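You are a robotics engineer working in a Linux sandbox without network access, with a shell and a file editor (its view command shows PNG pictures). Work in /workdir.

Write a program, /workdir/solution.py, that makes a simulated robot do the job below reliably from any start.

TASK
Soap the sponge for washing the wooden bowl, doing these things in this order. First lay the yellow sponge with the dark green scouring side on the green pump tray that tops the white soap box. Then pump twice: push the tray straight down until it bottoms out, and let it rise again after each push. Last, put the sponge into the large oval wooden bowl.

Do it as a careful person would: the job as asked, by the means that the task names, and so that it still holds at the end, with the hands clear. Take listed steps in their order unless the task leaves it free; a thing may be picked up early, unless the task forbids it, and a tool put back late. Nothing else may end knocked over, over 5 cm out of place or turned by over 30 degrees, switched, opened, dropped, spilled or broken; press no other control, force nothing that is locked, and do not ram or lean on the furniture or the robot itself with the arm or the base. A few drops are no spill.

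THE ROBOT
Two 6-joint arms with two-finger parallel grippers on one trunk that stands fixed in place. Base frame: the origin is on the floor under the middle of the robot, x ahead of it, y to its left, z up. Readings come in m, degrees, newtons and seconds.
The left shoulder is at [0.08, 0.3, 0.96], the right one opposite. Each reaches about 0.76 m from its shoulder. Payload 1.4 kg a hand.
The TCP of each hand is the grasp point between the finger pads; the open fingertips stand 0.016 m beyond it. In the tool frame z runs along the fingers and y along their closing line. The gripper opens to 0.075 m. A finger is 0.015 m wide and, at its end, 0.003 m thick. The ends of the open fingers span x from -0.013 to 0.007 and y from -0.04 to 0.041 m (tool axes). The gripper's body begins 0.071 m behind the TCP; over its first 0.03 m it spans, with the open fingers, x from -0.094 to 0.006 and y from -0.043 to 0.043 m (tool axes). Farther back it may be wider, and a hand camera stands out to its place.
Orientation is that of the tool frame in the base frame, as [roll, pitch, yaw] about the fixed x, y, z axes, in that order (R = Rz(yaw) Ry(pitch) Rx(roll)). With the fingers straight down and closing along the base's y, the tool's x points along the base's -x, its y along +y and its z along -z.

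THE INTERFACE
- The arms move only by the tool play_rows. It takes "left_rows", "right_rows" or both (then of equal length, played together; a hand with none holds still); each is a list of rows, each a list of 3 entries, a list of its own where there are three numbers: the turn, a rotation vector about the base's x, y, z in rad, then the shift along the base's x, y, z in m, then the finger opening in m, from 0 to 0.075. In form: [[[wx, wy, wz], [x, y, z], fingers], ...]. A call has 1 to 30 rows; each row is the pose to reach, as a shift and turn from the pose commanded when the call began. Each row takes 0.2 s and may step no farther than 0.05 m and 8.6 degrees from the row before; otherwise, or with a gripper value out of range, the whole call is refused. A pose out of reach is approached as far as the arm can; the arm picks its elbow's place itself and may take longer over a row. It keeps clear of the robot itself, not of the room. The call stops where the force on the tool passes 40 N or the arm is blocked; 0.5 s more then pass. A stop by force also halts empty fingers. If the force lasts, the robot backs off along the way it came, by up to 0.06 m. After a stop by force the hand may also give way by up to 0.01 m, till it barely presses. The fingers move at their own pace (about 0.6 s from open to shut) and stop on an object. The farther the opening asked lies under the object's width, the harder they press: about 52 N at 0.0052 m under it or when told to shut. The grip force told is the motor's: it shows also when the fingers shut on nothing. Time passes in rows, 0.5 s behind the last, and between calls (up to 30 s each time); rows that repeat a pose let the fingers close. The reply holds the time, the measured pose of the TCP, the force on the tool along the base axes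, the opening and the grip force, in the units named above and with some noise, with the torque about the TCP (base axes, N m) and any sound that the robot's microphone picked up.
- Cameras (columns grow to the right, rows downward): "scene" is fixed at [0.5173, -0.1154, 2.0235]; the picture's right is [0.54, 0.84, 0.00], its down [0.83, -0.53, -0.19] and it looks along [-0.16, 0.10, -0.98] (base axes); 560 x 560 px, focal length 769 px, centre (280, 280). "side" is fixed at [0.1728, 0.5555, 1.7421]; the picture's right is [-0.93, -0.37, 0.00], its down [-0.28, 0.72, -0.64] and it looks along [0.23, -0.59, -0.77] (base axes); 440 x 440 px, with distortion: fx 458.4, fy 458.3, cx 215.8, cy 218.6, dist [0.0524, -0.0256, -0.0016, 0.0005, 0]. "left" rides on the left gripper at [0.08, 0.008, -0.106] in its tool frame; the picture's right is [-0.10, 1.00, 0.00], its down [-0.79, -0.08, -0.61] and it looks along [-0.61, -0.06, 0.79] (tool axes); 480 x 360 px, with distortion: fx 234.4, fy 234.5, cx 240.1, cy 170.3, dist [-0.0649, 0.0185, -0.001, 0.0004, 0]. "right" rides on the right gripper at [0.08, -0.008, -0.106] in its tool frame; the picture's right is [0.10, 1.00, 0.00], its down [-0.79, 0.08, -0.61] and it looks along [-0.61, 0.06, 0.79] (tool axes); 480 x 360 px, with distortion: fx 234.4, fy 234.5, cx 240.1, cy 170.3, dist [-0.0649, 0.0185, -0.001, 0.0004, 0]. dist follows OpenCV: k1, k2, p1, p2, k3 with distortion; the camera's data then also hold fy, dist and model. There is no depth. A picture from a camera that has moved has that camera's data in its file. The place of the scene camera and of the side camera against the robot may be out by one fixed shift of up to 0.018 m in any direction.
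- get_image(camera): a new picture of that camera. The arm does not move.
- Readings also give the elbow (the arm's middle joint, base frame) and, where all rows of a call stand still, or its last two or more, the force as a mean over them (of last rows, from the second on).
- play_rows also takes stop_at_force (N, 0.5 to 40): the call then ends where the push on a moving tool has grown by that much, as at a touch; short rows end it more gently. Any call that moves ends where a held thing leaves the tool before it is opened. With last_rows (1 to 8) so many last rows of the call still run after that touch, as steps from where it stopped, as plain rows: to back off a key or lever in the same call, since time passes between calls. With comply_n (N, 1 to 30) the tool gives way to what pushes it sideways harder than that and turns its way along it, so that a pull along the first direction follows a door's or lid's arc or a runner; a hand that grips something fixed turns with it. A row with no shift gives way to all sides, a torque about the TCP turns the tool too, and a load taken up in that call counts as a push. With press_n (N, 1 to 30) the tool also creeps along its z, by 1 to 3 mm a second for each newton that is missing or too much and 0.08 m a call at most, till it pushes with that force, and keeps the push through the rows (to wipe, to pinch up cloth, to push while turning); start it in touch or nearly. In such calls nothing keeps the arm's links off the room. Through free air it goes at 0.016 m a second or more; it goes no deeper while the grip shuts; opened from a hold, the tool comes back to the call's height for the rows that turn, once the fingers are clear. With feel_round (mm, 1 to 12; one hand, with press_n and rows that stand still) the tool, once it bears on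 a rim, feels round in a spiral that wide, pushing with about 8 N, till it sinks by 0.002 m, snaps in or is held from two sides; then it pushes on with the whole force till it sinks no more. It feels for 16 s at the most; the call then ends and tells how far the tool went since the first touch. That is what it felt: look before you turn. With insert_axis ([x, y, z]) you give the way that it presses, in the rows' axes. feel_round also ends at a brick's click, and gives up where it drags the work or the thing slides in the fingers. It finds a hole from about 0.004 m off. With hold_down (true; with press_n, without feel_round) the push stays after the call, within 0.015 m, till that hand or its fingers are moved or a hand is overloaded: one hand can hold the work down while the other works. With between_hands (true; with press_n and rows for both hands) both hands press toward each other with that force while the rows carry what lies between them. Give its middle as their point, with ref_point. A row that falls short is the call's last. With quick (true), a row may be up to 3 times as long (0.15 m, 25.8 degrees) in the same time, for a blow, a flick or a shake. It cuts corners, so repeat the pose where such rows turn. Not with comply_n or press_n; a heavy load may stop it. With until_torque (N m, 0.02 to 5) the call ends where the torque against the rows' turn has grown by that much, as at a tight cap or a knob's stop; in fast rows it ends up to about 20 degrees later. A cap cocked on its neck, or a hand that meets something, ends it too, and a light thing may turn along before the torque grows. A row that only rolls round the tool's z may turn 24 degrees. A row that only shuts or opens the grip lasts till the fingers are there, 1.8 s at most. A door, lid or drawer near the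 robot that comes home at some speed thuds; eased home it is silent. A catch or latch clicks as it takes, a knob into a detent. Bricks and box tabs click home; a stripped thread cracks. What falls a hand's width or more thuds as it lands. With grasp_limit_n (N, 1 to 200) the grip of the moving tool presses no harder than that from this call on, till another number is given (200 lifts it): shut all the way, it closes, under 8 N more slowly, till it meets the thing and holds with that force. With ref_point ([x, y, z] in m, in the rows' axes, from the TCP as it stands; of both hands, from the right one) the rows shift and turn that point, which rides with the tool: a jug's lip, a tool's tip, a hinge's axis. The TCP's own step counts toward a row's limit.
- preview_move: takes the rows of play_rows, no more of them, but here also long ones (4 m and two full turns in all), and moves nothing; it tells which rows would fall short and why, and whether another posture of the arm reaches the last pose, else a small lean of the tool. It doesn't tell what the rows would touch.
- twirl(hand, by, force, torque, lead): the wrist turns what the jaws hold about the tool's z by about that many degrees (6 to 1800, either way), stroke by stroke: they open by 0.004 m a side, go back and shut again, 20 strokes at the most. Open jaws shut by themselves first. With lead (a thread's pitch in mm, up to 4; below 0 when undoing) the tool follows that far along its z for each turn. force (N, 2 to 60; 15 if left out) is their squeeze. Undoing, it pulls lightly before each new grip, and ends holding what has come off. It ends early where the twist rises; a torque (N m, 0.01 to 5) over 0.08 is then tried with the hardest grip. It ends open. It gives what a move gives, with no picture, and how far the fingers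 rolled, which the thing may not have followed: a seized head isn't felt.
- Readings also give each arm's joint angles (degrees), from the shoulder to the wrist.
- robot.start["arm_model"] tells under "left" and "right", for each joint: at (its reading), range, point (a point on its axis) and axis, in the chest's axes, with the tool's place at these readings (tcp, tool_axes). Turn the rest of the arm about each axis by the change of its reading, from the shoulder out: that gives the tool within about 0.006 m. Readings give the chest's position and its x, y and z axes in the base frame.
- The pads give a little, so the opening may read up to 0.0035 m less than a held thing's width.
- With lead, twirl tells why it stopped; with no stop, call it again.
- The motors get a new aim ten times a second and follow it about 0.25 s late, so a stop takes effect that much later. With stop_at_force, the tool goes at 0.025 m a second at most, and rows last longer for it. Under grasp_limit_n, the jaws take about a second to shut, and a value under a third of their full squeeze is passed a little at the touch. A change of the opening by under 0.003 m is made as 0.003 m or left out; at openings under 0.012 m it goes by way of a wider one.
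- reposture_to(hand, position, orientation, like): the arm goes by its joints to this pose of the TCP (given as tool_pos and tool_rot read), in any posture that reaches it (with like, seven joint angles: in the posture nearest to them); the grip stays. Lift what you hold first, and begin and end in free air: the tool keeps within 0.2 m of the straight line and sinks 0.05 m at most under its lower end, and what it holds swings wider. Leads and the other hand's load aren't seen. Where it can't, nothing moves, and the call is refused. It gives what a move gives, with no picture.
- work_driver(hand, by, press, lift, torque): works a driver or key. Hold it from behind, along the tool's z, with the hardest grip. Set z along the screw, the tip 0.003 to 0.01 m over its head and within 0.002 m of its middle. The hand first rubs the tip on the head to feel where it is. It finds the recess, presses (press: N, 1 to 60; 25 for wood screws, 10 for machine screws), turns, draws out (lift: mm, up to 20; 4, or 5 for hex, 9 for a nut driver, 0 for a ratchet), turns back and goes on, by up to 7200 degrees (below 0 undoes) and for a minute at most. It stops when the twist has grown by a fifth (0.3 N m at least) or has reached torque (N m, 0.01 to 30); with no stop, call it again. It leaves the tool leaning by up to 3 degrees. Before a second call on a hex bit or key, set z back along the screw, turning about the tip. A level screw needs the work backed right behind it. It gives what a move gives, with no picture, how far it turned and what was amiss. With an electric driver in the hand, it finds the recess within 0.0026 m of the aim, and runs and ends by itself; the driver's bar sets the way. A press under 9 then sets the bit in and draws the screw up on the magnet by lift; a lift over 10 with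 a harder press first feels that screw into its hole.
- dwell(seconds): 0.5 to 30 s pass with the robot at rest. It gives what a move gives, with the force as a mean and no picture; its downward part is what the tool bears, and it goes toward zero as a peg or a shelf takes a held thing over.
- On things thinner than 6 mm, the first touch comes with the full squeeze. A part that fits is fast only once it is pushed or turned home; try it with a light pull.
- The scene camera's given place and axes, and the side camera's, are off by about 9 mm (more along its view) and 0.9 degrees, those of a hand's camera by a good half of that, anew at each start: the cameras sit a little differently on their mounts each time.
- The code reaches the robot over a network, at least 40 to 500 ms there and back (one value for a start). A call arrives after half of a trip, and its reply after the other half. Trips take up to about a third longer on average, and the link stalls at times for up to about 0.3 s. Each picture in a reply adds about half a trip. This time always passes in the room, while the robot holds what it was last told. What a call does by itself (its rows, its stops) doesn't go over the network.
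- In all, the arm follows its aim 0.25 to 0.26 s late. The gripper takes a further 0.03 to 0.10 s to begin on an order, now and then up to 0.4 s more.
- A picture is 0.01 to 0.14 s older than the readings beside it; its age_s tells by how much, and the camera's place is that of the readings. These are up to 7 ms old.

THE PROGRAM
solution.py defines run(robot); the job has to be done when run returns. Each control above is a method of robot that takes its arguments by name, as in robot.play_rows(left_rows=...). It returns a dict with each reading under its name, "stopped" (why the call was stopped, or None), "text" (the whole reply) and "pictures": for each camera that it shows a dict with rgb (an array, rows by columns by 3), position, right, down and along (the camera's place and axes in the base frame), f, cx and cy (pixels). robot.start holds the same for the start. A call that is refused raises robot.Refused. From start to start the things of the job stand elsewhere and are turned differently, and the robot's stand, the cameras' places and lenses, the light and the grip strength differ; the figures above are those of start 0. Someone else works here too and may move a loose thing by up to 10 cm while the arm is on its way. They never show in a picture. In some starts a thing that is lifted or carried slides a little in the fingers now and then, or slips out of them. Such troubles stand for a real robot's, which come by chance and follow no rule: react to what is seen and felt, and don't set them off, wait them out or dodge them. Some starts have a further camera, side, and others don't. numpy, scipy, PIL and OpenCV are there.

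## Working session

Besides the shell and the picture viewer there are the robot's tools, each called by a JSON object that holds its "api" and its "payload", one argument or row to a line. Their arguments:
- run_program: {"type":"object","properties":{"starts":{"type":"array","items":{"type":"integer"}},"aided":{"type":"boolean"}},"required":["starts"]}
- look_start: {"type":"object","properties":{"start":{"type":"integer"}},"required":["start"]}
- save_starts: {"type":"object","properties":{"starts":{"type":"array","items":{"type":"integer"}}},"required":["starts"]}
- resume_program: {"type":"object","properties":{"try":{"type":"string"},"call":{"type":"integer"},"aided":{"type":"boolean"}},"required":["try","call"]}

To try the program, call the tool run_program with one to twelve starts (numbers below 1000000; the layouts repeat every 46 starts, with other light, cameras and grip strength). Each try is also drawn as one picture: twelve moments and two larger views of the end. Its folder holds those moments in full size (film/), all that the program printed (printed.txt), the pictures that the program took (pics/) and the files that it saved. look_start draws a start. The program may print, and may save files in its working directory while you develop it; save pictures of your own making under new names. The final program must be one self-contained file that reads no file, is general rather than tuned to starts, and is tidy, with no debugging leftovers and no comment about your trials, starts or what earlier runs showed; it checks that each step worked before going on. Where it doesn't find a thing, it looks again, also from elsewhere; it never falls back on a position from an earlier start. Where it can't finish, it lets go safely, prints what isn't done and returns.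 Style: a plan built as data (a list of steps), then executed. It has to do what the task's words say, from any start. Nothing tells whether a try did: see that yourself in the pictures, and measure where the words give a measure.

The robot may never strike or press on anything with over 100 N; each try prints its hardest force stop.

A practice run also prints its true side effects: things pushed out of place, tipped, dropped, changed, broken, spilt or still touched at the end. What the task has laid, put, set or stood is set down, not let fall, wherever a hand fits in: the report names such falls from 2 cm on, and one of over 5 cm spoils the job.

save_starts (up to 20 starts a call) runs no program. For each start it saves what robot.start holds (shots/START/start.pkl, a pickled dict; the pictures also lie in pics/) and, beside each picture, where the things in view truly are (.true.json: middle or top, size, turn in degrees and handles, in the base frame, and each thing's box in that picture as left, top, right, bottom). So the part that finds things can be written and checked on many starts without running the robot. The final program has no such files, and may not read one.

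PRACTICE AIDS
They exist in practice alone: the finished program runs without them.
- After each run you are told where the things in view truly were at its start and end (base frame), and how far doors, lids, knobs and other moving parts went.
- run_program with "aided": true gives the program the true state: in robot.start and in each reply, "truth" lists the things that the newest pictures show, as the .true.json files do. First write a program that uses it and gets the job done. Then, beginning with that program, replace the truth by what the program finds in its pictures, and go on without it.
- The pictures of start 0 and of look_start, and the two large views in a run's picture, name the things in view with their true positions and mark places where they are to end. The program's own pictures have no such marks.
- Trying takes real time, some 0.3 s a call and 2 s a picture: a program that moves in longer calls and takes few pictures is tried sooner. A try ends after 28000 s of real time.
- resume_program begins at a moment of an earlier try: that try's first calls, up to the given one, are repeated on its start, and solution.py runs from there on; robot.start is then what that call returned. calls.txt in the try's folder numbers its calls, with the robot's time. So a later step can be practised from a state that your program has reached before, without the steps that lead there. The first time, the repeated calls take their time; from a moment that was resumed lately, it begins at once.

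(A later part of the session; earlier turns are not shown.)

```bash
cd /workdir && cat head.py k_move.py
```

```text
"""Soap a sponge on the pump tray of a soap box, and put it into a wooden bowl.

The things are found by fitting their known shapes to outlines in the pictures, and are looked at again with a hand's
camera just before each touch. PLAN, at the end of the file, lists the steps with a check for each; after a setback
the worktop is surveyed anew and the step is taken up again. Lengths are in metres and angles in radians.
"""
import functools
import itertools
from dataclasses import dataclass, replace

import cv2
import numpy as np
from scipy import ndimage
from scipy.optimize import least_squares
from scipy.spatial.transform import Rotation


class Setback(Exception):
    """A step did not go as planned; it may be tried again."""


# ---------------------------------------------------------------- moving
def eased(count):
    """Shares of the way for so many rows, gentle at both ends."""
    t = np.arange(1, count + 1) / count
    return t - np.sin(2 * np.pi * t) / (2 * np.pi) * 0.8


def route(room, hand, start, goal, gap, held):
    """Dense joint path from start to goal, bent to keep clear of all; a held sponge stays low over the worktop."""
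    rng = np.random.default_rng(0)
    t = np.linspace(0, 1, 33)[:, None]
    bumps = np.stack([np.sin(np.pi * t), np.sin(2 * np.pi * t), np.sin(np.pi * t) ** 0.5])[..., 0]
    spread = np.array([0.5, 0.25, 0.25])[:, None] * [0.3, 0.5, 0.5, 0.5, 0.4, 0.6]

    def paths(weights):
        return start + (goal - start) * t + bumps.T @ weights

    def rate(q):
        centres, free = room.clearance(hand, q, gap, held, with_sponge=held is None)
        allowed = np.minimum(np.minimum(free[:, :1] + 0.25 * t, free[:, -1:] + 0.25 * (1 - t)), 0.035)
        short = np.maximum(allowed - free, 0).max(2)
        past = np.maximum(np.maximum(JOINT_LOW + 0.03 - q, q - JOINT_HIGH + 0.03), 0)[:, 1:-1].sum((1, 2))
        straight = np.maximum(np.minimum(0.6, q[:, [0, -1], 2].min(1))[:, None] - q[..., 2], 0).sum(1)
        length = np.linalg.norm(np.diff(centres, axis=1), axis=-1).mean(2).sum(1)
        x, _, z = np.moveaxis(centres[:, :, 0], -1, 0)
        astray = np.maximum(z - z[:, [0, -1]].max(), 0) + 2 * np.maximum(x[:, [0, -1]].min() - x, 0)
        cost = length + 3 * astray.mean(1) * (held is not None) + 600 * (short ** 2).sum(1) + 5 * past + straight
        return cost, (np.minimum(allowed, 0) - free).max((1, 2))

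    best = np.zeros((3, 6))
    for scale in (1.0, 0.5, 0.3, 0.2, 0.12, 0.07):
        weights = best + np.concatenate([np.zeros((1, 3, 6)), rng.normal(0, scale, (90, 3, 6)) * spread])
        cost, depth = rate(paths(weights))
        best = weights[cost.argmin()]
    if depth[cost.argmin()] > 0.008:
        raise Setback(f"no clear way for the {hand} arm")
    return paths(best)


class Arm:
    """One arm's controls, in terms of the hand's true pose as far as it is known."""

    def __init__(self, link, room, hand):
        self.link, self.room, self.hand = link, room, hand
        self.gap = OPEN
        self.held = None

    def __getitem__(self, reading):
        return np.array(self.link.state[f"{self.hand}_{reading}"], float)

    @property
    def reading(self):
        return Pose(self["tool_pos"], Rotation.from_euler("xyz", self["tool_rot"], degrees=True).as_matrix())

    @property
    def tool(self):
        return self.room.as_true(self.hand, self.reading)

    @property
    def joints(self):
        angles = np.radians(np.delete(self["joint angles"], 2) - [0, 0, 0, 0, 90, 0])
        return angles * [-SIDE[self.hand], 1, 1, 1, -SIDE[self.hand], -SIDE[self.hand]]

    def play(self, readings, gap=None, rest=0):
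        """Lead the hand through poses as the motors read them, a row each; tells why it was stopped, if it was."""
        self.gap = self.gap if gap is None else gap
        origin = self.reading
        order = list(range(len(readings.pos))) + [-1] * rest
        for first in range(0, len(order), 30):
            part = readings[order[first:first + 30]]
            turns = Rotation.from_matrix(part.rot @ origin.rot.T).as_rotvec()
            rows = [[w.tolist(), (p - origin.pos).tolist(), float(self.gap)] for w, p in zip(turns, part.pos)]
            stopped = self.link.play(self.hand, rows)
            if stopped:
                return stopped
            origin = part[-1]
        return None

    def reaches(self, tool):
        q, slack = self.room.joints_for(self.hand, tool)
        return (slack > 0) & (q[..., 2] > LEAST_ELBOW)

    def line(self, goal, step=0.01, gap=None, rest=0):
        """Go straight to a pose, or to one a little nearer the shoulder if it lies too far out."""
        nearer = np.arange(0, 0.05, 0.002)[:, None] * level_unit(arm_base(self.hand) - goal.pos)
        goal = goal.shifted(nearer[self.reaches(goal.shifted(nearer)).argmax()])
        now, goal = self.reading, self.room.as_read(self.hand, goal)
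        shift, swing = goal.pos - now.pos, Rotation.from_matrix(goal.rot @ now.rot.T).as_rotvec()
        share = eased(int(max(np.linalg.norm(shift) / step, np.linalg.norm(swing) / 0.06)) + 1)[:, None]
        return self.play(Pose(now.pos + share * shift, spin_of(share * swing) @ now.rot), gap, rest)

    def settle(self, goal, within, tries=3):
        """Take up what the soft joints have left short."""
        for _ in range(tries):
            tool = self.tool
            if np.linalg.norm(goal.pos - tool.pos) < within and angle_between(goal.rot, tool.rot) < 0.03 + 3 * within:
                break
            self.check(self.line(goal, 0.005))

    def move(self, goal, within=0.002):
        self.check(self.line(goal, 0.008))
        self.settle(goal, within)

    def sink(self, goal, within=0.003):
        """Come down to a pose, or to where the hand rests below it; tells how much of the order is left unspent."""
        unspent = 0.0
        for _ in range(3):
            self.check(self.line(goal, 0.006))
            unspent += max(self.tool.pos[2] - goal.pos[2], 0)
            if self.tool.pos[2] < goal.pos[2] + within:
                break
        return unspent

    def set_on(self, goal):
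        """Come down until the load is borne, and stop leaning on it."""
        unspent = self.sink(goal)
        self.check(self.line(self.tool.shifted(unspent * UP)))

    def follow(self, path, gap=None, step=0.025):
        """Play a joint path at a pace that keeps each row's shift and turn small."""
        pos, rot, _ = forward(self.hand, path)
        effort = np.max([np.linalg.norm(np.diff(pos, axis=0), axis=1) / step, angle_between(rot[1:], rot[:-1]) / 0.075,
                         np.abs(np.diff(path, axis=0)).max(1) / 0.085], 0)
        done = np.append(0, np.cumsum(effort + 1e-6))
        marks = eased(int(done[-1]) + 2) * done[-1]
        q = np.column_stack([np.interp(marks, done, joint) for joint in path.T])
        return self.play(Pose(*forward(self.hand, q)[:2]), gap)

    def go(self, q, gap=None):
        """Travel to these joint angles, round whatever is in the way."""
        path = route(self.room, self.hand, self.joints, q, OPEN if self.held is None else PINCH, self.held)
        self.check(self.follow(path, gap))
        self.settle(self.room.as_true(self.hand, Pose(*forward(self.hand, q)[:2])), 0.008, 2)

    def grip(self, gap):
        self.play(self.reading[None], gap, rest=4)

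    def holding(self):
        return self["grip_force"] > 2.5 and self["finger_gap"] > 0.015

    def check(self, stopped):
        """After a move: the sponge must still be held, and nothing must have stopped the arm."""
        if self.held is not None and not self.holding():
            self.held = None
            self.grip(OPEN)
            raise Setback("the sponge slipped out of the hand")
        if stopped:
            raise Setback(f"the {self.hand} arm was stopped: {stopped}")


class Link:
    """The calls to the robot, and its latest readings."""

    def __init__(self, robot):
        self.robot = robot
        self.state = robot.start

    def play(self, hand, rows):
        try:
            self.state = self.robot.play_rows(**{f"{hand}_rows": rows})
        except self.robot.Refused as refusal:
            raise Setback(f"a move was refused: {refusal}") from refusal
        return self.state["stopped"]

    def picture(self, camera):
        return self.robot.get_image(camera=camera)["pictures"][camera]
```

```bash
cd /workdir && cat k_job.py
```

```text
# ---------------------------------------------------------------- the job
PARKED = np.radians([0, -38, 110, 85, 0, 0])
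# Poses to survey from, for the left hand: place, heading and tilt in degrees.
LOOKOUTS = [([0.24, 0.21, 1.18], -25, 37), ([0.32, 0.15, 1.22], -20, 15), ([0.36, 0.27, 1.24], -5, 35)]
RELAY_COST = 7.0  # for setting the sponge down on the way and taking it anew
# The sponge gives more than the tray travels: a push has bottomed out at this depth, or sooner by so much a newton.
BOTTOM_DEPTH, DEPTH_PER_NEWTON = 0.035, 0.0012


class Job:
    """The steps of the job, and what is known of their outcome."""

    def __init__(self, robot):
        link, self.room = Link(robot), Room()
        self.arms = {hand: Arm(link, self.room, hand) for hand in HANDS}
        self.eyes = Eyes(link, self.arms, self.room)
        self.oriented = self.in_bowl = False
        self.strokes = 0

    @property
    def carrier(self):
        return next((arm for arm in self.arms.values() if arm.held is not None), None)

    def park(self, arm):
        if np.abs(arm.joints - PARKED).max() > 0.15:
            arm.go(PARKED)

    def travel(self, arm, tool, gap=None):
        self.park(self.arms[HANDS[arm.hand == "left"]])
        arm.go(self.room.joints_for(arm.hand, tool)[0], gap)

    def look_from(self, arm, near, points, reach, steep=0.6):
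        self.travel(arm, vantage(self.room, arm.hand, near, arm.held, self.eyes.mount[arm.hand], points, reach, steep))

    def rise(self, arm):
        """Lift a hand that is low over the worktop straight up."""
        tool = arm.tool
        if tool.pos[2] < WORKTOP + 0.09 and (self.room.bowl is None or bowl_reach(self.room.bowl.local(tool.pos)) > 1):
            arm.line(tool.shifted(UP * max(WORKTOP + 0.06 - tool.pos[2], 0.04)), 0.02)

    # -- handling the sponge
    def aim(self, arm, grasp):
        """Lead the open fingertips to either side of the sponge; tells whether the grasp still suits how it lies."""
        room, expected, drift = self.room, self.room.sponge, np.zeros(3)
        self.travel(arm, over(expected, grasp, HOVER), OPEN)
        for look in range(6):
            self.eyes.close_up("sponge", arm.hand)
            moved, turned = np.linalg.norm(room.sponge.pos - expected.pos), angle_between(room.sponge.rot, expected.rot)
            if moved > 0.035 or turned > 0.3:
                return False
            poised, across = over(room.sponge.shifted(drift), grasp, 0.036), room.sponge.rot[:, 1]
            if not (arm.reaches(poised) and arm.reaches(room.sponge @ grasp)):
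                return False
            off, askew = np.abs((arm.tool.pos - poised.pos) @ room.sponge.rot), angle_between(arm.tool.rot, poised.rot)
            print("  off", (off * 1000).round(), np.degrees(angle_between(arm.tool.rot, poised.rot)).round()) #DBG
            if np.all(off < [0.01, 0.003 + 0.0005 * look, 0.01]) and askew < 0.06 + 0.015 * look:
                arm.move(over(room.sponge.shifted(drift), grasp, 0.02), 0.004)
                shift = self.eyes.glance("sponge", arm.hand)
                if shift is not None:
                    drift = across * (across @ shift)
                    poised = over(room.sponge.shifted(drift), grasp, 0.036)
                    print("  lateral %.1f" % (1000 * across @ (arm.tool.pos - poised.pos))) #DBG
                    if abs(across @ (arm.tool.pos - poised.pos)) < 0.003 + 0.0003 * look:
                        break
            arm.move(poised)
        room.sponge = room.sponge.shifted(drift)
        return True

    def pick(self, arm, grasp):
        """The sponge bulges when it is pinched, so it is lifted off before the full squeeze."""
        if not self.aim(arm, grasp):
            return False
        arm.move(self.room.sponge @ grasp, 0.003)
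        arm.link.robot.before(arm, self.room.sponge @ grasp) #DBG
        arm.grip(TOUCH)
        held = arm.tool.inverted() @ self.room.sponge
        arm.link.robot.before(arm, self.room.sponge @ grasp) #DBG
        arm.line(arm.tool.shifted(0.014 * UP))
        arm.grip(PINCH)
        if arm.holding() and arm["grip_force"] < 6:
            arm.link.robot.before(arm, self.room.sponge @ grasp) #DBG
            arm.grip(PINCH - 0.008)
        arm.held = Pose(held.pos * [1, 0, 1], held.rot)
        arm.link.robot.hold("gripped", arm) #DBG
        arm.check(None)
        lifted = arm.tool.shifted(0.03 * UP)
        if arm.line(lifted) and arm.holding():
            arm.line(lifted)
        arm.check(None)
        arm.link.robot.hold("lifted", arm) #DBG
        return True

    def lower(self, arm, pose):
        """The sponge stops just short of its seat, because the lightest push would work the pump."""
        grasp = arm.held.inverted()
        self.travel(arm, over(pose, grasp, 0.035))
        arm.sink((pose @ grasp).shifted(0.009 * UP), 0.005)

    def release(self, arm):
        arm.link.robot.hold("release", arm) #DBG
        arm.held = None
        arm.grip(OPEN)

    def draw_off(self, arm):
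        """Centre the open fingers on the sponge, and take them away from it."""
        sponge, tool = self.room.sponge, arm.tool
        shift, across = self.eyes.glance("sponge", arm.hand), sponge.rot[:, 1]
        off = 0.0 if shift is None else across @ (sponge.pos + shift - tool.pos - 0.012 * tool.rot[:, 2])
        print("  off centre %.1f" % (1000 * off)) #DBG
        tool = tool.shifted(off * across)
        if abs(off) > 0.0015:
            arm.line(tool, 0.003)
        for height, step in ((0.035, 0.005), (HOVER, 0.01)):
            arm.line(tool.shifted(height * way_out(tool, sponge)), step)

    def leave(self, arm, seat):
        """A fingertip can catch the sponge's edge and lift it; the sponge then looks too near, and is put back."""
        room, misread = self.room, self.room.misread[arm.hand]
        seat = seat.shifted(((arm.tool @ arm.held).pos - seat.pos) * [1, 1, 0])
        self.release(arm)
        tool = arm.tool
        for attempt in range(3):
            room.sponge, room.misread[arm.hand] = seat, misread
            if attempt:
                arm.move(tool, 0.003)
            self.draw_off(arm)
            self.eyes.close_up("sponge", arm.hand)
            if room.misread[arm.hand].pos[2] < misread.pos[2] + 0.014:
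                break

    def set_down(self, arm, seats, seat_cost):
        choice = laying(self.room, arm, seats, seat_cost)
        if choice is None:
            raise Setback("there is no free place for the sponge")
        seat, pose = choice
        self.lower(arm, pose)
        self.leave(arm, seat)

    def put_aside(self, arm):
        seats = worktop_seats(self.room)
        self.set_down(arm, seats, 10 * np.linalg.norm(seats.pos - arm.tool.pos, axis=1))

    def fetch(self, goal):
        """Take the sponge with a grasp that suits the goal's costs, by way of a place on the worktop if need be."""
        room = self.room
        if all(np.isinf(goal[hand].min()) for hand in HANDS):
            raise Setback("the sponge's next place lies out of reach")
        for _ in range(6):
            if afloat(room.sponge, room.box):
                raise Setback("the sponge or the soap box has been moved")
            start = {hand: access(room, hand, room.sponge) + GRASP_COST for hand in HANDS}
            direct = {hand: start[hand] + goal[hand] for hand in HANDS}
            seats = worktop_seats(room)
            there = {hand: access(room, hand, seats) for hand in HANDS}
            onward = np.min([np.min(there[hand] + GRASP_COST + goal[hand], 1) for hand in HANDS], 0)
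            relay = {hand: start[hand] + aslant(there[hand]) + onward[:, None] + RELAY_COST for hand in HANDS}
            taker, helper = (min(HANDS, key=lambda hand: cost[hand].min(initial=np.inf)) for cost in (direct, relay))
            print("fetch", taker, direct[taker].min().round(1), np.degrees(np.arccos(-GRASPS.rot[direct[taker].argmin(), 2, 2])).round(), GRASPS.pos[direct[taker].argmin(), 0], "relay", helper, relay[helper].min(initial=np.inf).round(1)) #DBG
            if relay[helper].min(initial=np.inf) < direct[taker].min():
                if self.pick(self.arms[helper], GRASPS[relay[helper].min(0).argmin()]):
                    self.set_down(self.arms[helper], seats, onward)
            elif np.isinf(direct[taker].min()):
                self.draw_nearer()
            elif self.pick(self.arms[taker], GRASPS[direct[taker].argmin()]):
                return self.arms[taker]
        raise Setback("no grasp on the sponge was found")

    def draw_nearer(self):
        """Hook the fingertips behind a sponge that no hand can take as it lies, and pull it over the worktop."""
        room = self.room
        cost, hand, hook, pull = cheapest(sweep(room, hand, quarter) for hand in HANDS for quarter in range(4))
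        print("sweep", cost, hand, pull, np.degrees(np.arccos(-(room.sponge @ hook).rot[2, 2]))) #DBG
        if np.isinf(cost):
            raise Setback("the sponge lies out of reach")
        arm, expected = self.arms[hand], room.sponge
        self.travel(arm, (expected @ hook).shifted(HOVER * UP + 0.5 * pull), SHUT)
        self.eyes.close_up("sponge", hand)
        if np.linalg.norm(room.sponge.pos - expected.pos) < 0.035:
            tool = room.sponge @ hook
            arm.move(tool.shifted(0.026 * UP), 0.004)
            arm.move(tool, 0.003)
            arm.link.robot.get_image(camera=hand) #DBG
            arm.move(tool.shifted(pull), 0.01)
            arm.link.robot.get_image(camera=hand) #DBG
            room.sponge = room.sponge.shifted(0.9 * pull)
            arm.line(arm.tool.shifted(HOVER * UP))
            self.eyes.close_up("sponge", hand)

    def bowl_goal(self):
        """For each hand and grasp, the cost of putting the sponge into the bowl."""
        return {hand: bowl_release(self.room, hand, HOLDS)[1][HOLD_OF] for hand in HANDS}

    # -- the steps
    def find_things(self):
        """Survey the worktop, from one lookout after another until all things have been seen."""
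        room, carrier = self.room, self.carrier
        missing = {"sponge", "box", "bowl"}
        for place, heading, tilt in LOOKOUTS:
            for arm in [carrier] if carrier else sorted(self.arms.values(), key=lambda a: -a.tool.pos[0]):
                side = SIDE[arm.hand]
                lookout = Pose(np.array(place) * [1, side, 1], tool_axes(np.radians(heading) * side, np.radians(tilt)))
                if carrier:
                    lookout.pos = np.array([max(place[0], room.front + 0.03), place[1] * side - 0.08, place[2] - 0.08])
                self.rise(arm)
                arm.go(room.joints_for(arm.hand, lookout)[0], None if carrier else OPEN)
            missing &= self.eyes.survey(with_sponge=carrier is None)
            if not missing:
                self.oriented = True
                return
        raise Setback("not to be seen: the " + " and the ".join(sorted(missing)))

    def lay_on_tray(self):
        """Lay the sponge on the tray, turned so that it can be taken on to the bowl."""
        room = self.room
        seats, askew = tray_seats(room)
        bowl_goal = self.bowl_goal()
        onward = np.min([access(room, hand, seats) + GRASP_COST + bowl_goal[hand] for hand in HANDS], (0, 2))
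        askew = askew + np.minimum(onward - min(onward.min(), 99), RELAY_COST)
        tray_goal = {hand: np.min(aslant(access(room, hand, seats)) + askew[:, None], 0) for hand in HANDS}
        arm = self.carrier or self.fetch(tray_goal)

        def best_seat():
            choice = laying(room, arm, tray_seats(room)[0], askew)
            if choice is None:
                self.put_aside(arm)
                raise Setback("the tray cannot be reached with this grasp")
            return choice

        for look in range(3):
            self.look_from(arm, best_seat()[1] @ arm.held.inverted(), room.box.carry(TRAY_FACE), 0.1)
            arm.link.robot.hold("vantage", arm) #DBG
            confirmed = self.eyes.close_up("box", arm.hand) < 0.015 and look > 0
            seat, pose = best_seat()
            self.lower(arm, pose)
            if confirmed or self.eyes.glance("box", arm.hand) is not None:
                return self.leave(arm, seat)
            arm.check(arm.line(arm.tool.shifted(0.04 * UP)))

    def pump(self):
        """One stroke through the sponge. It counts if soap came, and if the sponge has stayed on the tray."""
        room = self.room
        if self.carrier or not room.sponge_on_tray():
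            return self.lay_on_tray()
        if not self.eyes.soaped:
            self.strokes = 0
        expected = room.sponge
        _, hand, tool = cheapest(press(room, hand, self.arms[hand].tool) for hand in HANDS)
        arm = self.arms[hand]
        aside = 0.04 * UP + 0.015 * level_unit((tool @ self.eyes.mount[hand]).pos - tool.pos)
        self.travel(arm, tool.shifted(aside), SHUT)
        self.eyes.close_up("sponge", hand)
        if not room.sponge_on_tray():
            raise Setback("the sponge or the soap box has been moved")
        tool = tool.shifted(room.sponge.pos - expected.pos)
        arm.move(tool.shifted(0.012 * UP), 0.003)
        arm.play(arm.reading[None], rest=2)
        idle = arm["wrist_force"][2]
        stopped = arm.line(tool.shifted(-0.032 * UP), 0.008, rest=3)
        for _ in range(10):
            depth, force = tool.pos[2] - arm.tool.pos[2], arm["wrist_force"][2] - idle
            print("  push %s tilt %.0f: %.1f mm %.1f N" % (hand, np.degrees(np.arccos(-tool.rot[2, 2])), depth * 1000, force), arm.link.robot.tray()) #DBG
            if stopped or depth + DEPTH_PER_NEWTON * force > BOTTOM_DEPTH:
                break
            stopped = arm.line(Pose(tool.pos * [1, 1, 0] + (arm.tool.pos[2] - 0.012) * UP, tool.rot), 0.006, rest=3)
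        self.strokes += depth > 0.012
        arm.line(arm.tool.shifted(0.04 * UP))
        arm.move(tool.shifted(aside), 0.008)
        if self.eyes.close_up("sponge", hand) > 0.03:
            self.strokes -= depth > 0.012

    def near_rim(self, arm):
        """The point of the bowl's rim that faces an arm, and the level direction from the arm to the bowl."""
        bowl = self.room.bowl
        out = level_unit(bowl.pos - arm_base(arm.hand))
        return bowl.pos - out / bowl_reach(out @ bowl.rot) + BOWL[2] * UP, out

    def leave_in_bowl(self, arm, away):
        """Let go, draw back, and feel with the fingers whether the sponge has come along; if so, put it back."""
        tool, held = arm.tool, arm.held
        self.room.sponge = tool @ held
        for attempt in range(1, 4):
            self.release(arm)
            arm.line(tool.shifted(0.01 * UP))
            arm.line(tool.shifted(away))
            arm.grip(PINCH)
            print("  left", away, arm["finger_gap"], arm["grip_force"]) #DBG
            if not arm.holding():
                return
            arm.held = held
            arm.set_on(tool.shifted(0.15 * attempt * away))
        raise Setback("the sponge does not come off the fingers")

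    def put_in_bowl(self):
        """Set the sponge down inside the bowl, and look in after it."""
        room = self.room
        if not self.carrier and bowl_reach(room.bowl.local(room.sponge.pos)) < 0.9:
            self.in_bowl = True
            return
        arm = self.carrier or self.fetch(self.bowl_goal())
        for look in range(3):
            rim, out = self.near_rim(arm)
            facing = Pose(rim - 0.12 * out, tool_axes(heading_of(out), np.radians(30)))
            self.look_from(arm, facing, room.bowl.carry(SHAPES["bowl"][::5]), 0.1)
            arm.link.robot.hold("vantage", arm) #DBG
            confirmed = self.eyes.close_up("bowl", arm.hand, *self.eyes.fixed) < 0.025 and look > 0
            tools, cost = bowl_release(room, arm.hand, arm.held[None], breed=60)
            print("bowl", cost.round(1), "drop %.0f" % (1000 * bowl_settling(room.bowl.inverted() @ tools[0] @ arm.held)[0]), np.degrees(room.joints_for(arm.hand, tools[0])[0]).round(), (tools[0] @ arm.held).pos, (tools[0] @ arm.held).rot[2]) #DBG
            if np.isinf(cost[0]):
                self.put_aside(arm)
                raise Setback("the bowl cannot be reached with this grasp")
            way_back, tool, away = arm.joints, tools[0], bowl_exit(room, arm.hand, tools[0])
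            self.travel(arm, tool.shifted(0.4 * away))
            arm.set_on(tool.shifted(-0.005 * hangs(tool @ arm.held) * UP))
            if confirmed or self.eyes.bowl_has_stayed():
                break
        else:
            raise Setback("the bowl does not stay where it is")
        self.leave_in_bowl(arm, away)
        arm.go(way_back)
        sideways = Pose(rim + 0.05 * UP, tool_axes(heading_of(out), 1.0, 0.0, np.pi / 2 * SIDE[arm.hand]))
        self.look_from(arm, sideways, room.sponge.carry(SHAPES["sponge"][::20]), 0.08, steep=0.95)
        self.in_bowl = self.eyes.sees_sponge_in_bowl(arm.hand)
        if not self.in_bowl:
            raise Setback("the sponge is not to be seen in the bowl")

    def clear_hands(self):
        for arm in sorted(self.arms.values(), key=lambda a: -a.tool.pos[0]):
            self.rise(arm)
            self.park(arm)

    def hands_clear(self):
        return all(np.abs(arm.joints - PARKED).max() <= 0.15 for arm in self.arms.values())

    # -- running the plan
    def carry_out(self, name, act, done):
        """Work at one step until its check holds; tells whether it came to that."""
        for _ in range(8):
            try:
                if not self.oriented:
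                    self.find_things()
                if not done(self):
                    act(self)
            except Setback as setback:
                print(f"{name}: {setback}")
                self.oriented = False
            if self.oriented and done(self):
                return True
        return False

    def give_up(self):
        """Set the sponge down if it is in a hand, and take the hands away."""
        for action in (lambda: self.carrier and self.put_aside(self.carrier), self.clear_hands):
            try:
                action()
            except Setback as setback:
                print(setback)


# Each step: what it is, how it is done, and how to tell that it worked.
PLAN = [
    ("find the sponge, the soap box and the bowl", Job.find_things, lambda job: job.oriented),
    ("lay the sponge on the tray", Job.lay_on_tray, lambda job: not job.carrier and job.room.sponge_on_tray()),
    ("pump the first time", Job.pump, lambda job: job.strokes >= 1 and job.eyes.soaped),
    ("pump the second time", Job.pump, lambda job: job.strokes >= 2),
    ("put the sponge into the bowl", Job.put_in_bowl, lambda job: job.in_bowl),
    ("take the hands clear", Job.clear_hands, Job.hands_clear),
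]


def run(robot):
    job = Job(robot)
    for number, step in enumerate(PLAN):
        robot.mark(step[0]) #DBG
        if not job.carry_out(*step):
            job.give_up()
            print("Not done: " + "; ".join(name for name, _, _ in PLAN[number:]))
            return
    print("Done: the sponge is soaped and lies in the bowl.")
```

```bash
cd /workdir && cat k_eyes.py k_world.py
```

```text
def looks_pale(sighting):
    """Whether a sighting has the colour of the soaped sponge, or of the tray."""
    view = sighting.view
    whole = sighting.silhouette & ~view.hidden
    red, green = view.rgb[..., 0], view.rgb[..., 1]
    pale = view.coloured(80, 175, 0.15, 0.35) & (red > 0.55 * green) & (red > 0.28 * view.white)
    return np.sum(whole & pale) > 0.7 * np.sum(whole)


def shows_hole(sighting):
    """Whether a sighting has a dot in it, like the soap hole in the bare tray."""
    view = sighting.view
    radius = int(0.006 * view.focal[0] / max(view.depth(sighting.pose.pos), 0.05)) + 1
    ring = cv2.circle(np.zeros((2 * radius + 1,) * 2, np.uint8), (radius, radius), radius, 1)
    red = np.log(view.rgb[..., 0] + 0.01)
    inner = sighting.silhouette & (cv2.erode(view.coloured(80, 175, 0.15, 0.15).astype(np.uint8), ring) > 0)
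    return np.any(inner & (np.maximum(cv2.erode(red, ring) - red, red - cv2.dilate(red, ring)) > 0.37))


def coincide(sighting, other):
    """Whether two sightings show the same patch of one picture."""
    if sighting.view is not other.view:
        return False
    patch, other_patch = sighting.silhouette, other.silhouette
    return np.sum(patch & other_patch) > 0.5 * np.sum(patch | other_patch)


def stance_of(pose):
    """A pose without its place and turn on the worktop."""
    return Pose(pose.pos * UP, turn(2, -pose.yaw) @ pose.rot)


class Eyes:
    """Takes pictures and keeps the room up to date from them."""

    def __init__(self, link, arms, room):
        self.link, self.arms, self.room = link, arms, room
        pictures = link.state["pictures"]
        self.fixed = [camera for camera in pictures if camera not in HANDS]
        self.mount = {hand: arms[hand].reading.inverted() @ camera_pose(pictures[hand]) for hand in HANDS}
        self.mount_score = {hand: -20 * np.sum(MOUNT_SHIFTS ** 2, 1) for hand in HANDS}
        self.soaped = False

    def view(self, camera):
        """A new picture, with the pixels marked that the arms and a carried sponge cover."""
        picture = self.link.picture(camera)
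        if camera in HANDS:
            pose = camera_pose(picture).shifted(-SAG * UP)
            view = View(picture, pose, pose @ self.mount[camera].inverted())
            if self.arms[camera]["finger_gap"] > OPEN - 0.002:
                self.mount_score[camera] += np.maximum(fingertip_fit(view), 0) ** 2
            view.pos = view.pos + view.tool.rot @ MOUNT_SHIFTS[self.mount_score[camera].argmax()]
        else:
            view = View(picture, camera_pose(picture))
        for hand, arm in self.arms.items():
            tool = view.tool if hand == camera else arm.tool
            centres, radii = arm_balls(tool, forward(hand, arm.joints)[2], arm["finger_gap"])
            view.hidden |= view.covered_by(centres, radii + (0.002 if hand == camera else 0.015))
            if arm.held is not None and view.depth(tool.pos) > 0.08:
                view.carried |= view.silhouette((tool @ arm.held).carry(slab(SPONGE + 0.008)))
        view.hidden |= view.carried
        return view

    def sightings(self, views, thing, stances, near=None):
        """The soaped sponge has nearly the tray's colour, so it is looked for only if no dry one shows clearly."""
        found = (s for view in views for s in sightings_in(view, thing, stances, near=near))
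        if thing != "sponge":
            return list(found)
        found = [] if self.soaped else [s for s in found if not looks_pale(s)]
        if all(s.merit < 0.6 for s in found):
            soaped = (s for view in views for s in soaped_sightings_in(view, stances, near))
            found += [s for s in soaped if looks_pale(s) and not shows_hole(s)]
        return found

    def take_in(self, groups, views, doubt=STANDING):
        """Work out the things' poses and the hands' misreadings from agreeing sightings."""
        guesses = {thing: group[0].pose for thing, group in groups.items()}
        poses, skews, _ = adjust(sum(groups.values(), []), guesses, doubt)
        for thing, pose in poses.items():
            known = getattr(self.room, thing)
            half_turns = 0 if known is None else np.round((known.yaw - pose.yaw) / np.pi)
            setattr(self.room, thing, Pose(pose.pos, pose.rot @ turn(2, np.pi * half_turns)))
        for hand in HANDS:
            skew = skews.get(id(views.get(hand)))
            if skew is not None:
                shift = (skew @ views[hand].tool).pos - views[hand].tool.pos
                self.room.misread[hand] = Pose(shift + SAG * UP, skew.rot)
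        if "sponge" in groups:
            self.soaped = self.soaped or any(s.merit > 0.6 and looks_pale(s) for s in groups["sponge"])
        self.link.robot.saw(self, groups, views) #DBG

    def find_sponge(self, views, box, bare_tray):
        """Agreeing sightings of the sponge, at the height of what it rests on. Once handled, it may rest in any way."""
        def possible(pose):
            return box is None or not afloat(pose, box, 0.03)

        untouched = self.room.sponge is None or self.room.box is None
        stances = SPONGE_STANCES[:1] if untouched else SPONGE_STANCES
        group = agreeing([s for s in self.sightings(views, "sponge", stances)
                          if possible(s.pose) and not any(coincide(s, tray) for tray in bare_tray)])
        if group and not untouched:
            free = adjust(group, {"sponge": group[0].pose}, STANDING + [0, 0, 0.05, 0, 0, 0])[0]["sponge"]
            ways = [way for way in stances if abs(way.rot[2, 2] - free.rot[2, 2]) < 0.15]
            rests = filter(possible, [free.shifted((way.pos - free.pos) * UP) for way in ways])
            group[0].pose = min(rests, key=lambda rest: abs(rest.pos[2] - free.pos[2]), default=group[0].pose)
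        return group

    def survey(self, with_sponge):
        """Look for the things anywhere on the worktop with all cameras; tells which were not found."""
        room = self.room
        views = {camera: self.view(camera) for camera in self.fixed + list(HANDS)}
        groups = {thing: agreeing(self.sightings(views.values(), thing, [ON_WORKTOP])) for thing in ("box", "bowl")}
        box = next((s.pose for s in groups["box"] if s.merit > 0.5), None)
        if with_sponge:
            bare_tray = groups["box"] if any(map(shows_hole, groups["box"])) else []
            groups["sponge"] = self.find_sponge(views.values(), box, bare_tray)
        covered = box is None and any(s.pose.pos[2] > WORKTOP + BOX[2] for s in groups.get("sponge", [])[:1])
        if covered:
            del groups["box"]
        found = {thing: group for thing, group in groups.items() if group}
        if found:
            self.take_in(found, views)
        if covered and room.sponge.rot[2, 2] > 0.5 and not room.sponge_on_tray():
            room.box = room.box.shifted((room.sponge.pos - room.box.pos) * [1, 1, 0])
        if np.isinf(room.front) and room.box is not None and room.sponge is not None:
            nearest, room.left = min(room.box.pos[0], room.sponge.pos[0]), max(room.box.pos[1], room.sponge.pos[1])
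            edge = np.fmax.reduce([front_edge(views[camera], nearest) for camera in self.fixed])
            room.front = np.fmin(nearest, edge + 0.06)
        return set(groups) - set(found)

    def close_up(self, thing, *cameras):
        """Look for a thing about where it was last seen; tells how far from there it lies."""
        known = getattr(self.room, thing)
        views = {camera: self.view(camera) for camera in cameras}
        found = self.sightings(views.values(), thing, [stance_of(known)], known)
        group = agreeing(found)
        if not group:
            self.link.robot.saw(self, {}, views, found) #DBG
            raise Setback(f"the {thing} is not to be seen where it was")
        first, doubt = group[0], STANDING
        turned = (first.pose.yaw - known.yaw + np.pi / 2) % np.pi - np.pi / 2
        if abs(turned) < 0.3 and np.linalg.norm(first.pose.pos - known.pos) < 0.03:
            first.pose, doubt = Pose(first.pose.pos, turn(2, -turned) @ first.pose.rot), np.append(STANDING[:5], 0.06)
        self.take_in({thing: group}, views, doubt)
        pose = getattr(self.room, thing)
        setattr(self.room, thing, Pose(pose.pos * [1, 1, 0], turn(2, pose.yaw)) @ stance_of(known))
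        return np.linalg.norm((pose.pos - known.pos)[:2])

    def glance(self, thing, hand):
        """The small shift at which a hand's camera sees the thing, or None if it is not about where it should be."""
        view, tool = self.view(hand), self.arms[hand].tool
        expected = view.tool @ tool.inverted() @ getattr(self.room, thing)
        shift, overlap = nudge(view, SHOWN_BY[thing][-1], self.soaped, expected)
        self.link.robot.glanced(self, hand, thing, view, shift, overlap) #DBG
        return shift if overlap > (0.75 if thing == "box" else 0.45) else None

    def bowl_has_stayed(self):
        """Whether the fixed cameras still see the bowl where it was."""
        known = self.room.bowl
        try:
            if self.close_up("bowl", *self.fixed) < 0.025:
                self.room.bowl = known
                return True
        except Setback:
            pass
        return False

    def sees_sponge_in_bowl(self, hand):
        """Whether a camera sees some square centimetres of the sponge's green through the bowl's opening."""
        rim = self.room.bowl.carry(SHAPES["bowl"][SHAPES["bowl"][:, 2] > BOWL[2] - 0.001])
        for camera in [hand] + self.fixed:
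            view = self.view(camera)
            green = opened(view.silhouette(rim) & view.coloured(70, 175, 0.2, 0.2) & ~view.hidden, 3)
            print("  in bowl", camera, (1e4 * green.sum() * (view.depth(self.room.bowl.pos) / view.focal[0]) ** 2).round(1)) #DBG
            if green.sum() * (view.depth(self.room.bowl.pos) / view.focal[0]) ** 2 > 6e-4:
                return True
        return False


# ---------------------------------------------------------------- the things and the room
WORKTOP = 0.91
SPONGE = np.array([0.09, 0.06, 0.032])
BOX = np.array([0.13, 0.09, 0.048])
TRAY = np.array([0.116, 0.076, 0.008])
BOWL = np.array([0.34, 0.233, 0.104])
# The bowl's wall: shares of the way from its middle to its rim, and the heights there.
BOWL_OUTSIDE = ([0.40, 0.52, 0.70, 0.82, 0.877, 0.935, 1.0], [0.0, 0.008, 0.02, 0.035, 0.055, 0.08, 0.104])
BOWL_INSIDE = ([0.0, 0.40, 0.52, 0.67, 0.77, 0.83, 0.89, 0.95], [0.010, 0.011, 0.016, 0.028, 0.042, 0.06, 0.082, 0.104])
# Two cross-sections of a finger in the tool frame: z, the span in x, and the thickness.
FINGER_END = ((0.016, (-0.0075, 0.003), 0.0025), (-0.016, (-0.04, 0.0015), 0.0093))
OPEN, TOUCH, PINCH, SHUT = 0.075, 0.046, 0.032, 0.0
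SAG = 0.01  # a hand hangs about this much lower than its motors read
RANDOM = np.random.default_rng(0)


@dataclass
class Pose:
    pos: np.ndarray
    rot: np.ndarray

    @property
    def yaw(self):
        return float(np.arctan2(self.rot[1, 0], self.rot[0, 0]))

    def __matmul__(self, other):
        return Pose(self.pos + apply(self.rot, other.pos), self.rot @ other.rot)

    def __getitem__(self, index):
        return Pose(self.pos[index], self.rot[index])

    def inverted(self):
        back = np.swapaxes(self.rot, -1, -2)
        return Pose(-apply(back, self.pos), back)

    def shifted(self, shift):
        return Pose(self.pos + shift, self.rot)

    def carry(self, points):
        """Points given in this frame, in the outer frame."""
        return self.pos[..., None, :] + points @ np.swapaxes(self.rot, -1, -2)

    def local(self, points):
        return (points - self.pos) @ self.rot


def grid(*axes):
    return [a.ravel() for a in np.meshgrid(*axes, indexing="ij")]


def level_unit(vec):
    return vec * [1, 1, 0] / np.hypot(vec[0], vec[1])


def heading_of(vec):
    return np.arctan2(vec[..., 1], vec[..., 0])


def angle_between(rot_a, rot_b):
    return np.arccos(np.clip((np.sum(rot_a * rot_b, (-1, -2)) - 1) / 2, -1, 1))


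def corner_distance(*overs):
    """Distance from the region in which all of these coordinates are negative."""
    over = np.stack(overs, -1)
    return np.linalg.norm(np.maximum(over, 0), axis=-1) + np.minimum(over.max(-1), 0)


def box_distance(points, half):
    return corner_distance(*np.moveaxis(np.abs(points) - half, -1, 0))


def afloat(sponge, box, margin=0.0):
    """Whether a sponge with this pose would lie at the tray's height but beside the box, which cannot be."""
    place = box.local(sponge.pos)
    return place[2] > BOX[2] and box_distance(place[:2], BOX[:2] / 2) > margin


def bowl_reach(points):
    """0 in the bowl's middle, 1 at its rim."""
    return np.hypot(points[..., 0] / BOWL[0], points[..., 1] / BOWL[1]) * 2


@functools.cache
def bowl_field(cell=0.0025):
    """Distance from the bowl's wall, on a grid over one quarter of it."""
    cells = np.moveaxis(np.indices((104, 84, 80)), 0, -1) * cell
    reach = bowl_reach(cells)
    solid = (reach <= 1) & (cells[..., 2] <= np.interp(reach, *BOWL_INSIDE))
    field = np.where(solid, 0.5 - ndimage.distance_transform_edt(solid), ndimage.distance_transform_edt(~solid) - 0.5)
    return field * cell, cell


def bowl_distance(points):
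    field, cell = bowl_field()
    folded = np.concatenate([np.abs(points[..., :2]), points[..., 2:]], -1)
    return ndimage.map_coordinates(field, np.moveaxis(folded, -1, 0) / cell, order=1, mode="nearest")


def hand_balls(gap):
    """Balls (x, y, z, radius) round the hand and its camera; the radii allow for the wrist's play."""
    finger = [(-0.002, 0.002, 0.011, 0.005), (-0.003, 0.003, 0.0, 0.009), (-0.006, 0.005, -0.016, 0.013),
              (-0.009, 0.008, -0.034, 0.018), (-0.013, 0.010, -0.055, 0.024)]
    balls = [(x, side * (gap / 2 + y), z, r) for x, y, z, r in finger for side in (-1, 1)]
    balls += [(x, y, -0.088, r) for x, r in ((-0.012, 0.027), (-0.045, 0.03), (-0.078, 0.03)) for y in (-0.03, 0.03)]
    balls += [(-0.044, 0, -0.125, 0.045), (0.012, 0, -0.122, 0.018), (0.036, 0, -0.119, 0.018),
              (0.06, 0, -0.116, 0.019), (0.085, 0, -0.113, 0.032)]
    return np.array(balls)


def sponge_balls():
    x, y = grid([-0.031, 0.0, 0.031], [-0.016, 0.016])
    return np.column_stack([x, y, 0 * x, np.full(len(x), SPONGE[2] / 2)])


def arm_balls(tool, links, gap, held=None):
    """Centres and radii of balls round the whole arm, with the sponge if held gives its pose in the tool."""
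    balls = hand_balls(gap)
    if held is not None:
        sponge = sponge_balls()
        balls = np.vstack([balls, np.column_stack([held.carry(sponge[:, :3]), sponge[:, 3]])])
    share = np.array([[0.5, 0.5, 0, 0, 0], [0, 1, 0, 0, 0], [0, 0.67, 0.33, 0, 0], [0, 0.33, 0.67, 0, 0],
                      [0, 0, 1, 0, 0], [0, 0, 0, 1, 0], [0, 0, 0, 0, 1]])
    centres = np.concatenate([tool.carry(balls[:, :3]), share @ links], -2)
    return centres, np.concatenate([balls[:, 3], [0.04, 0.05, 0.04, 0.04, 0.05, 0.045, 0.045]])


class Room:
    """What the cameras have shown. Box and bowl are posed at their foot, the sponge at its middle.
    front and left bound the part of the worktop that is known to bear things."""

    def __init__(self):
        self.sponge = self.box = self.bowl = None
        self.front, self.left = np.inf, -np.inf
        self.misread = {hand: Pose(SAG * UP, np.eye(3)) for hand in HANDS}

    def as_read(self, hand, tool):
        """What the motors read when the hand truly has this pose."""
        return Pose(tool.pos + self.misread[hand].pos, self.misread[hand].rot @ tool.rot)

    def as_true(self, hand, tool):
        return Pose(tool.pos - self.misread[hand].pos, self.misread[hand].rot.T @ tool.rot)

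    def joints_for(self, hand, tool):
        tool = self.as_read(hand, tool)
        return inverse(hand, tool.pos, tool.rot)

    def sponge_on_tray(self):
        place = self.box.local(self.sponge.pos) - (BOX[2] + SPONGE[2] / 2) * UP
        return np.all(np.abs(place) < [0.03, 0.022, 0.01])

    def from_box(self, points):
        return box_distance(self.box.local(points), BOX * [0.5, 0.5, 1])

    def room_at(self, places):
        """Distance of places on the worktop from the box and the bowl."""
        return np.minimum(self.from_box(places), bowl_distance(self.bowl.local(places + 0.08 * UP)))

    def is_free(self, places, radius):
        """Whether these places lie on known worktop, with so much room round them."""
        x, y = places[:, 0], places[:, 1]
        return (x >= self.front) & (y <= self.left) & (y > self.right_end() + 0.1) & (self.room_at(places) > radius)

    def right_end(self):
        """Tall furniture may stand beside the worktop: only as far as the bowl lies is the room known to be free."""
        if self.bowl is None:
            return -0.3
        return min(-0.3, self.bowl.pos[1] - np.hypot(*(self.bowl.rot[1, :2] * BOWL[:2] / 2)))

    def clearance(self, hand, q, gap, held=None, with_sponge=False):
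        """Centres of the arm's balls and their distance from worktop, things, furniture and the other arm."""
        pos, rot, links = forward(hand, q)
        centres, radii = arm_balls(self.as_true(hand, Pose(pos, rot)), links, gap, held)
        x, y, z = np.moveaxis(centres, -1, 0)
        gaps = [z - WORKTOP, corner_distance(0.25 - x, y - self.right_end()), corner_distance(0.5 - x, 1.39 - z),
                corner_distance(x - 0.24, y * SIDE[hand] + 0.22)]
        if self.box is not None:
            gaps.append(self.from_box(centres))
        if self.bowl is not None:
            gaps.append(bowl_distance(self.bowl.local(centres)))
            gaps.append(corner_distance(0.7 - x, self.bowl.pos[1] + 0.13 - y, z - WORKTOP - BOWL[2]))
        if with_sponge and self.sponge is not None:
            gaps.append(box_distance(self.sponge.local(centres), SPONGE / 2))
        return centres, np.min(gaps, 0) - radii
```

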